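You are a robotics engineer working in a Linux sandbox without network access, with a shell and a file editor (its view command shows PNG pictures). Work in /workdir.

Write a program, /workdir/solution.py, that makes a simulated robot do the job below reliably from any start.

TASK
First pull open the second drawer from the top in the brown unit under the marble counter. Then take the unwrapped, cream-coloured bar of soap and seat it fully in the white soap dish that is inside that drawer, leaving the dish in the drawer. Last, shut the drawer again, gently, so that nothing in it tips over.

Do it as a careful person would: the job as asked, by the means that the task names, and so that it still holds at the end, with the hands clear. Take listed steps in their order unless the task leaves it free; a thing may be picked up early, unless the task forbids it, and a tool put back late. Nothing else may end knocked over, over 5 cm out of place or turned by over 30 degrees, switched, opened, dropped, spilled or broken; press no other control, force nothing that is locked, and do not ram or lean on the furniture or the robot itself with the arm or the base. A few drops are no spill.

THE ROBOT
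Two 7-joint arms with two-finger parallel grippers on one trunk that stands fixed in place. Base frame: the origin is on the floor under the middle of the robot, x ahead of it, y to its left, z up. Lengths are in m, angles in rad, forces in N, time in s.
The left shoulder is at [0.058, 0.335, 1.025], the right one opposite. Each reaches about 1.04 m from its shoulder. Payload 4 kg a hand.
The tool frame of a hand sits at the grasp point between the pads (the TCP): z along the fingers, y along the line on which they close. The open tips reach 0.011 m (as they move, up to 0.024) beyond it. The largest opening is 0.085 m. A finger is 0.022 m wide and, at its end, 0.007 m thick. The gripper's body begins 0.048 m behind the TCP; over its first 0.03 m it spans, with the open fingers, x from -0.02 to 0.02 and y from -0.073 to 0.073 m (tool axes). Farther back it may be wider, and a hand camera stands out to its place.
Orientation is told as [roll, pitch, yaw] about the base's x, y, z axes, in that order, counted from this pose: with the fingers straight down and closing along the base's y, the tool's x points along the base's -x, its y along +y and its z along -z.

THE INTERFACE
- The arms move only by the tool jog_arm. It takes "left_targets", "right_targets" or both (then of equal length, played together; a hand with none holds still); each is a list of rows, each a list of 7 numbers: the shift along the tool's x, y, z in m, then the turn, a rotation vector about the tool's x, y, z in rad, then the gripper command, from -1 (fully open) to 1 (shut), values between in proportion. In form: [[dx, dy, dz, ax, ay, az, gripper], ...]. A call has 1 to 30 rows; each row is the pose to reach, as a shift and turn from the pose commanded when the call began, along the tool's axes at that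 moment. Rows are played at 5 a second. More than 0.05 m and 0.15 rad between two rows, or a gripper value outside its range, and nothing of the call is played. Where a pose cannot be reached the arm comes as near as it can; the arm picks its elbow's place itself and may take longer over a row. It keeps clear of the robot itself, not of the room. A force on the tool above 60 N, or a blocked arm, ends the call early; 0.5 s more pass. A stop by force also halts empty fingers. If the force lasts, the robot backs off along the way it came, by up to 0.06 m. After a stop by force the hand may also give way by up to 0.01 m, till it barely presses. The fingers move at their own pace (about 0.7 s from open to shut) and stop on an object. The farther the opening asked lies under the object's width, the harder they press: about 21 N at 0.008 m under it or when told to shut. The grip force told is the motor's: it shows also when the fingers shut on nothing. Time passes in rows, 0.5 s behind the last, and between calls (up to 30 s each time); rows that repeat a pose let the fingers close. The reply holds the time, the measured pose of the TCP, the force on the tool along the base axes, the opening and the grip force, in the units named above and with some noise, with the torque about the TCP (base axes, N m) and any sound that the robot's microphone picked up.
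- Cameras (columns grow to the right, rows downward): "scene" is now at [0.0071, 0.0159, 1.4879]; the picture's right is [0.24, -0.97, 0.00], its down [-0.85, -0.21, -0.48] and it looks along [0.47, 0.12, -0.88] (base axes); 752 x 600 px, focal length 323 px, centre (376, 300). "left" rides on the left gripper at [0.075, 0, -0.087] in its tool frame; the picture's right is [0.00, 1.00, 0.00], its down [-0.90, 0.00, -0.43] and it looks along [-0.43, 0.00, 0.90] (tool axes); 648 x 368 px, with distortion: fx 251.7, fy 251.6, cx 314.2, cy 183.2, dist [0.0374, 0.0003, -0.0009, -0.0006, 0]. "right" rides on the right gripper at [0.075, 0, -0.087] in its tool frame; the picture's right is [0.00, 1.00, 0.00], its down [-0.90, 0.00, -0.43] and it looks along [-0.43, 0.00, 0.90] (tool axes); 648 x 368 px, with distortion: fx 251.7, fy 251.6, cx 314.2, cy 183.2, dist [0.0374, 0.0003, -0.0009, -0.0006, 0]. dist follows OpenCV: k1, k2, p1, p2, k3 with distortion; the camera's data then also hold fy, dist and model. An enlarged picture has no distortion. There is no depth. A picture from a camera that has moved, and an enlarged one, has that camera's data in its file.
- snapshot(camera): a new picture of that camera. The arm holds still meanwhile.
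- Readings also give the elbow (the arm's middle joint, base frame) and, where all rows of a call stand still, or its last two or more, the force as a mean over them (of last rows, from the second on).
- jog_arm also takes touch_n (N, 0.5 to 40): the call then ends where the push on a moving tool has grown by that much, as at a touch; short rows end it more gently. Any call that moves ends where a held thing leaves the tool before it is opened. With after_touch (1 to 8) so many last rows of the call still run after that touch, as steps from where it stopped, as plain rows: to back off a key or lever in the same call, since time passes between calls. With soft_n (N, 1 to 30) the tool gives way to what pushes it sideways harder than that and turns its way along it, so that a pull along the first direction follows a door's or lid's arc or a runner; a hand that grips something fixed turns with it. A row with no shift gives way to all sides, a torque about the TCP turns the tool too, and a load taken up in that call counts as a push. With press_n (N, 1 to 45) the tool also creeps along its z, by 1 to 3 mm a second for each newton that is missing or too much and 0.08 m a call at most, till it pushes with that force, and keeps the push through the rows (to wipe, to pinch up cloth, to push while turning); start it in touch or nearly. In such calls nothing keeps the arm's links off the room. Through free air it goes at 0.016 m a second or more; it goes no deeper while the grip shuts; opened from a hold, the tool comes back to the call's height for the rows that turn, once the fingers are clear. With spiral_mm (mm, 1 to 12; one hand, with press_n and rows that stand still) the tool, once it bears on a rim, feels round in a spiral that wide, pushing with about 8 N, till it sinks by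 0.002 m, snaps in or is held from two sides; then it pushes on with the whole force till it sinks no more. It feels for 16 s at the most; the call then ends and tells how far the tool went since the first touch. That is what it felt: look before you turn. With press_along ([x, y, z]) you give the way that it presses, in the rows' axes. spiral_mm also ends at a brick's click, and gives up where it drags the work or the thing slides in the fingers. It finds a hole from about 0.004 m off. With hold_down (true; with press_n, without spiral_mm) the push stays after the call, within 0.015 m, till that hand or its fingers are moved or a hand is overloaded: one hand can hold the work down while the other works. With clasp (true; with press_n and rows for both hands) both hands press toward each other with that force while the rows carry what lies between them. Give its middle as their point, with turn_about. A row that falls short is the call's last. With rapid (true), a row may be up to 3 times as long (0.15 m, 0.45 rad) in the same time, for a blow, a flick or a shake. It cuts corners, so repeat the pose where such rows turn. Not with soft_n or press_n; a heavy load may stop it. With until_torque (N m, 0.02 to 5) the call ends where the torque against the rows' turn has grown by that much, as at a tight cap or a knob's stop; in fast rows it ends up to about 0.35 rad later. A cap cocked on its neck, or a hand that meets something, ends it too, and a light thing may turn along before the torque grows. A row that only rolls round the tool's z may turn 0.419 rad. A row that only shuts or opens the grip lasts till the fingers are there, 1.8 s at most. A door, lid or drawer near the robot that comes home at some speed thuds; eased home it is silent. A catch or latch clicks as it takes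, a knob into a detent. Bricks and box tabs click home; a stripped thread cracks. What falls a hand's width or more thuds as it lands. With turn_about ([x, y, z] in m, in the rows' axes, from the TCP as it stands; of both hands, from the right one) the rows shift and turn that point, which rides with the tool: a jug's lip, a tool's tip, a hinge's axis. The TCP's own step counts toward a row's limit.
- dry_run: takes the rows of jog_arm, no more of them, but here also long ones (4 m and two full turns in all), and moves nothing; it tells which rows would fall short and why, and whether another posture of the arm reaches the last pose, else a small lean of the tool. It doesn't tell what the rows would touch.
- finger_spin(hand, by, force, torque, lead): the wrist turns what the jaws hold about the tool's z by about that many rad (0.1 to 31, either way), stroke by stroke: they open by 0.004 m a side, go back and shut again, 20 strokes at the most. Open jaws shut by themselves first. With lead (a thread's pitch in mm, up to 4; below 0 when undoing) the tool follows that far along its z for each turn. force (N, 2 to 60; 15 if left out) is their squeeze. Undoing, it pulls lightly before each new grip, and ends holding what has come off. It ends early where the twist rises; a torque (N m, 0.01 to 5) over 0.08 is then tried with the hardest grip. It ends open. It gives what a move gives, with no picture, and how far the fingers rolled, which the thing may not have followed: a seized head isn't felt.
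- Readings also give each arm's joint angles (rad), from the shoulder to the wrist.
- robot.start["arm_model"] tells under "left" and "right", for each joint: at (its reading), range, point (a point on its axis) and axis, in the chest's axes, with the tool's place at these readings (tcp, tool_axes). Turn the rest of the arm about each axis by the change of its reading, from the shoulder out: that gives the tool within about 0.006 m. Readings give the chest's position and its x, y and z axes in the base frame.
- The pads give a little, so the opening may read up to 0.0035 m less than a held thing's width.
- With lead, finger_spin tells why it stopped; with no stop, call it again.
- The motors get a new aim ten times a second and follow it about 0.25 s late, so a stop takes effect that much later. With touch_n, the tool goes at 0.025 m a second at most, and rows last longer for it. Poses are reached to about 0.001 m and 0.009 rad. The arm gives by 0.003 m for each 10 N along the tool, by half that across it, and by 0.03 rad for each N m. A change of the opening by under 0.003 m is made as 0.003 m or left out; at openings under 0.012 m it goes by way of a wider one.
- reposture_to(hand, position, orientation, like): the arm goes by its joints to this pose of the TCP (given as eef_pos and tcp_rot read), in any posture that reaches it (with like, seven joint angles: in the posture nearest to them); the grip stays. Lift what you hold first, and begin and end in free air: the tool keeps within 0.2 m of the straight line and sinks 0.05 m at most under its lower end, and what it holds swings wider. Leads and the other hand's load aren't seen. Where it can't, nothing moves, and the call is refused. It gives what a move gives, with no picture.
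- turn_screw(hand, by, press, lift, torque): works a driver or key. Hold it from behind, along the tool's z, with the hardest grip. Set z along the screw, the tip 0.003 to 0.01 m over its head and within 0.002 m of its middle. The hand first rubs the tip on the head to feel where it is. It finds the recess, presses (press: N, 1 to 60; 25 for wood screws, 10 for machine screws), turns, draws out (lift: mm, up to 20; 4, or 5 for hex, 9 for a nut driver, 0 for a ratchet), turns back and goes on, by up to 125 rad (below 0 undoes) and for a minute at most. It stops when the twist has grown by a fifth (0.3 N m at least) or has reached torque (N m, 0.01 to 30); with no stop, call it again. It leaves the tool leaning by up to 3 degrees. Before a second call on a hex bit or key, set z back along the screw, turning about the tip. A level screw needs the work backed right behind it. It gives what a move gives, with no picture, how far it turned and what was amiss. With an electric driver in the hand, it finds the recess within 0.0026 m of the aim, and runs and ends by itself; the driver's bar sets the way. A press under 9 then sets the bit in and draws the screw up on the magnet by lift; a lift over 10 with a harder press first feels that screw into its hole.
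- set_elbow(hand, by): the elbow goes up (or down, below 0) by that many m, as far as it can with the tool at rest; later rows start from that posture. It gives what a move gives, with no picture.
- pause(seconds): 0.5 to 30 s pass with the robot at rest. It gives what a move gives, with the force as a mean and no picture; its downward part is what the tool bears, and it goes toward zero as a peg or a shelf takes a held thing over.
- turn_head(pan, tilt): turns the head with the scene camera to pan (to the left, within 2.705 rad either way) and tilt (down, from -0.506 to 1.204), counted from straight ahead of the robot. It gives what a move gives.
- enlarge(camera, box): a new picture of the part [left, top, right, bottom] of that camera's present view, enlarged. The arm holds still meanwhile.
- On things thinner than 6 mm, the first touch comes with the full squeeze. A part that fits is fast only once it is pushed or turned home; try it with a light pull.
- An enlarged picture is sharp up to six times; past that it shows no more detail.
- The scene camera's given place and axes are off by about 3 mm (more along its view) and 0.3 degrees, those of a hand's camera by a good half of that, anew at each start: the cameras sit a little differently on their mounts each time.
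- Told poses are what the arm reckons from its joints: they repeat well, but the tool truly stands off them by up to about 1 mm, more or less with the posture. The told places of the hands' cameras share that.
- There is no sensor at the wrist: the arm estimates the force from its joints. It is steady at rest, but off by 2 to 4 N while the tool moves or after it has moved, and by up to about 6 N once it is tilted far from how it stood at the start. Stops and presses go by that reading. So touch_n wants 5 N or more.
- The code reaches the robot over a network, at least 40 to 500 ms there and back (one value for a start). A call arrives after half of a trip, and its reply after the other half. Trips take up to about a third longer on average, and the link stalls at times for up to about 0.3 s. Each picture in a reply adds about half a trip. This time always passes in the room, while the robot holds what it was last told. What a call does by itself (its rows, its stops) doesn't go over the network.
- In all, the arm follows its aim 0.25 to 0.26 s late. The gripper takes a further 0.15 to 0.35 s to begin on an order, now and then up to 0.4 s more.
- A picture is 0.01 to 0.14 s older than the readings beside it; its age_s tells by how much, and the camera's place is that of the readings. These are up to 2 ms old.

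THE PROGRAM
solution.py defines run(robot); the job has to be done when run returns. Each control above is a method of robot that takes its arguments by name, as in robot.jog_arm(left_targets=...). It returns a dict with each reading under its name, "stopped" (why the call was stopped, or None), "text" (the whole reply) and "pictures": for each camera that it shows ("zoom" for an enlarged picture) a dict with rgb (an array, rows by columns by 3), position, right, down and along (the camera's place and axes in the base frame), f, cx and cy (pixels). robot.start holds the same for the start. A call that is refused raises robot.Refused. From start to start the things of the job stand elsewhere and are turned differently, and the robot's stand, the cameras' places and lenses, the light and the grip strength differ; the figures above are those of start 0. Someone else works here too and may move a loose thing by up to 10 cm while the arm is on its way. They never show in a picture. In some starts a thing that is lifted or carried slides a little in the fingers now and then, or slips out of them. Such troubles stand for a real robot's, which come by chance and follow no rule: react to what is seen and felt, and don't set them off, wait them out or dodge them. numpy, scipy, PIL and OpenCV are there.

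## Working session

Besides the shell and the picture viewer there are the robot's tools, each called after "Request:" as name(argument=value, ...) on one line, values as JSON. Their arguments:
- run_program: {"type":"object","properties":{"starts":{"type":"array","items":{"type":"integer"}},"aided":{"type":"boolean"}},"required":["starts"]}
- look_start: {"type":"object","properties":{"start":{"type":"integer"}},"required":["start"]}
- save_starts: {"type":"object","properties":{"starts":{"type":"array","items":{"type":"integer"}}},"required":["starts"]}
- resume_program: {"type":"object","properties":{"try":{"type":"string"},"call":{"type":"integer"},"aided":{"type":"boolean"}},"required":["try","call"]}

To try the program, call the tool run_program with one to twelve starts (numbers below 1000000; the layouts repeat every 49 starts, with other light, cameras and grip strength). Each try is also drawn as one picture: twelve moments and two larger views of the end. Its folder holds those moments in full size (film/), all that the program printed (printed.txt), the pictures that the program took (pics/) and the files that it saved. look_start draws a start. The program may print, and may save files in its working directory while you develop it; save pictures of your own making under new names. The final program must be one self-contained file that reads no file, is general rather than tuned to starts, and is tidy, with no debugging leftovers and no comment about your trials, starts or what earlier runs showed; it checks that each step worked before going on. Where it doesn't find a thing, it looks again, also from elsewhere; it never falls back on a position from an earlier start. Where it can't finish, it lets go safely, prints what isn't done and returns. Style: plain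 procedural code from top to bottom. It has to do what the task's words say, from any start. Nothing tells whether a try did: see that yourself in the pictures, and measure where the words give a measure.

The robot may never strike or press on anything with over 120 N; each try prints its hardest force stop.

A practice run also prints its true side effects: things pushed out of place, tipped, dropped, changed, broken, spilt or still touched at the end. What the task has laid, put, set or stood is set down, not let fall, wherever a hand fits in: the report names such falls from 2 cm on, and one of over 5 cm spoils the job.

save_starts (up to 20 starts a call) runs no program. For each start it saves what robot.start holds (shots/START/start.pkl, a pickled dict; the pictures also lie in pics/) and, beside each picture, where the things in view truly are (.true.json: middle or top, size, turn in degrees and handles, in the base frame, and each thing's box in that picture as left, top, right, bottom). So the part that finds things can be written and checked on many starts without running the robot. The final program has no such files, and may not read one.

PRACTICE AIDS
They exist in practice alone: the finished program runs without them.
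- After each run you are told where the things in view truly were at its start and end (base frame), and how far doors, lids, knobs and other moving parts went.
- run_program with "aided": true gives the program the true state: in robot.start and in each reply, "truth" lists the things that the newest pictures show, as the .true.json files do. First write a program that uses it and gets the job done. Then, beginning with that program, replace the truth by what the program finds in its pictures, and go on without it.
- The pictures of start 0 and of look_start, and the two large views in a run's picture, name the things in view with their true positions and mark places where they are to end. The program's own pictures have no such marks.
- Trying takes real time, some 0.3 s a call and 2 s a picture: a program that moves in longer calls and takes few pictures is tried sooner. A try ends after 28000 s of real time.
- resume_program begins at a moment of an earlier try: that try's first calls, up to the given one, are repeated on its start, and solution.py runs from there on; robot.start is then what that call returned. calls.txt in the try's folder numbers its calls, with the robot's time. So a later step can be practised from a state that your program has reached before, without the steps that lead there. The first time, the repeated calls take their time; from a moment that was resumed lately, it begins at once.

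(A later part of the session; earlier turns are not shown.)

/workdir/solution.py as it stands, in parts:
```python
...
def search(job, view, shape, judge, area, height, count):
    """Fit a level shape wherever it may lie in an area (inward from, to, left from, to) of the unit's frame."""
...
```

```bash
cd /workdir && cmp solution.py final_038.py && cmp solution.py runs/038_start290/solution.py && echo same && cat runs/038_*/printed.txt | wc -c && python3 - <<'E'
import glob,re,os
from PIL import Image,ImageDraw
L=dict(jog_arm='j',reposture_to='R',dry_run='d',snapshot='S',enlarge='E',turn_head='H')
tiles=[]
for d in sorted(glob.glob('runs/038_*'),key=lambda d:int(d.split('start')[1])):
    seq=''.join(L.get(l.split()[3],'?') for l in open(d+'/calls.txt'))
    a=seq.index('E'); b=max(m.end() for m in re.finditer('jjjjS',seq))
    print(d[9:].ljust(9),seq[:a].count('d'),re.sub('[ER]+j?[ER]*','-',seq[a:b]),seq[b:].count('d'))
    hand=[f for f in sorted(glob.glob(d+'/pics/*.png')) if re.search(r'_(left|right)\.png',f) and '/000_' not in f]
    S=[m.start() for m in re.finditer('S',seq)]
    k=max(i for i,p in enumerate(S) if seq[p-4:p]=='jjjj')
    im=Image.open(hand[k]).convert('RGB').crop((184,20,444,280)).resize((200,200))
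    ImageDraw.Draw(im).text((4,4),d[9:],fill=(255,255,0)); tiles.append(im)
M=Image.new('RGB',(200*6,200*2))
for i,t in enumerate(tiles): M.paste(t,(200*(i%6),200*(i//6)))
M.save('pics/seated_038.jpg',quality=88)
E
```

```text
same
0
start260  3 -dSjSj-dSjSjjSjjjSjjSjjjjjjjS 3
start263  2 -dSjSjjSjjjSjjSjjjjjjS 2
start266  1 -dSjSjjSjjjSjjSjjjjjjjS 1
start270  2 -dSjSjjSjjjjj-dSjSjjSjjjSjjSjjjjjjjS 2
start271  1 -dSjSjjSjjjjjjjj-dSjSjjSjjjSjjSjjjjjjjS 1
start275  2 -dSjSjjSjjjSjjSjjjjjjjS 2
start278  1 -dSjSj-dSjSjjSjjjjjjjj-dSjSjjSjjjSjjSjjjjjjjS 1
start280  1 -dSjSjjSjjjSjjSjjjjjjjS 1
start281  1 -dS-dSjSjjSjjjSjjSjjjjjjjS 1
start284  1 -dSjSjjSjjjSjjSjjjjjjS-dSSjSjjSjjjjjjS 1
start286  1 -dSjSjjSjjjjjjjj-dSjSj-dSjSjjSjjjSjjSjjjjjjjS 1
start290  2 -dSjSjjSjjjSjjSjjjjjjjS 2
```

View /workdir/pics/seated_038.jpg

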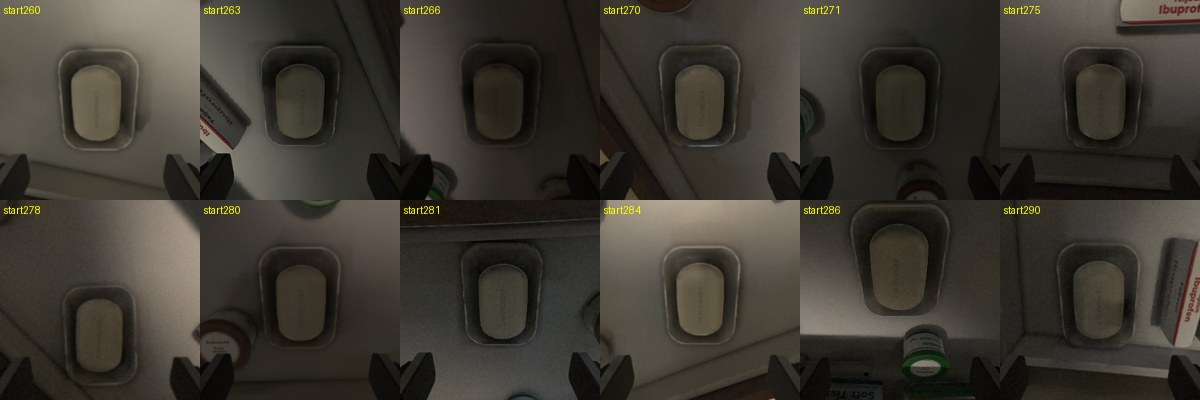

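```bash
cd /workdir && python3 - <<'E'
import glob,re,os
from PIL import Image,ImageDraw
def hands(s): return [f for f in sorted(glob.glob(f'runs/038_start{s}/pics/*.png')) if re.search(r'_(left|right)\.png',f) and '/000_' not in f]
h=hands(284); g=hands(270)
fs=[h[k] for k in (3,5,6)]+[g[4],g[5]]
M=Image.new('RGB',(260*5,208))
for i,f in enumerate(fs):
    im=Image.open(f).convert('RGB').crop((124,20,504,324)).resize((260,208)).point(lambda v:int(255*(v/255)**0.75))
    ImageDraw.Draw(im).text((4,4),f.split('start')[1][:3]+' '+os.path.basename(f),fill=(255,255,0)); M.paste(im,(260*i,0))
M.save('pics/odd_038.jpg',quality=88)
E
```

```text
(no output)
```

View /workdir/pics/odd_038.jpg

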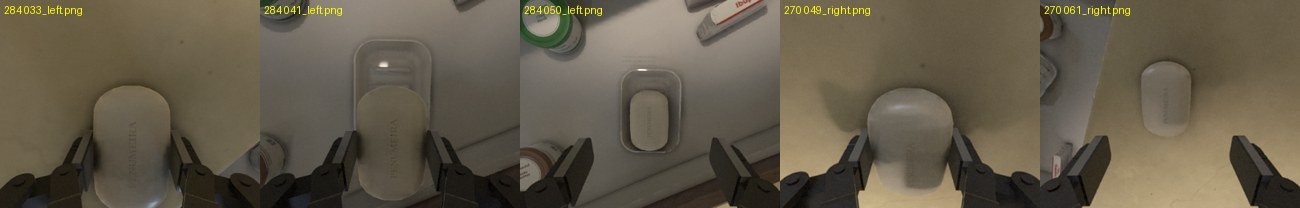

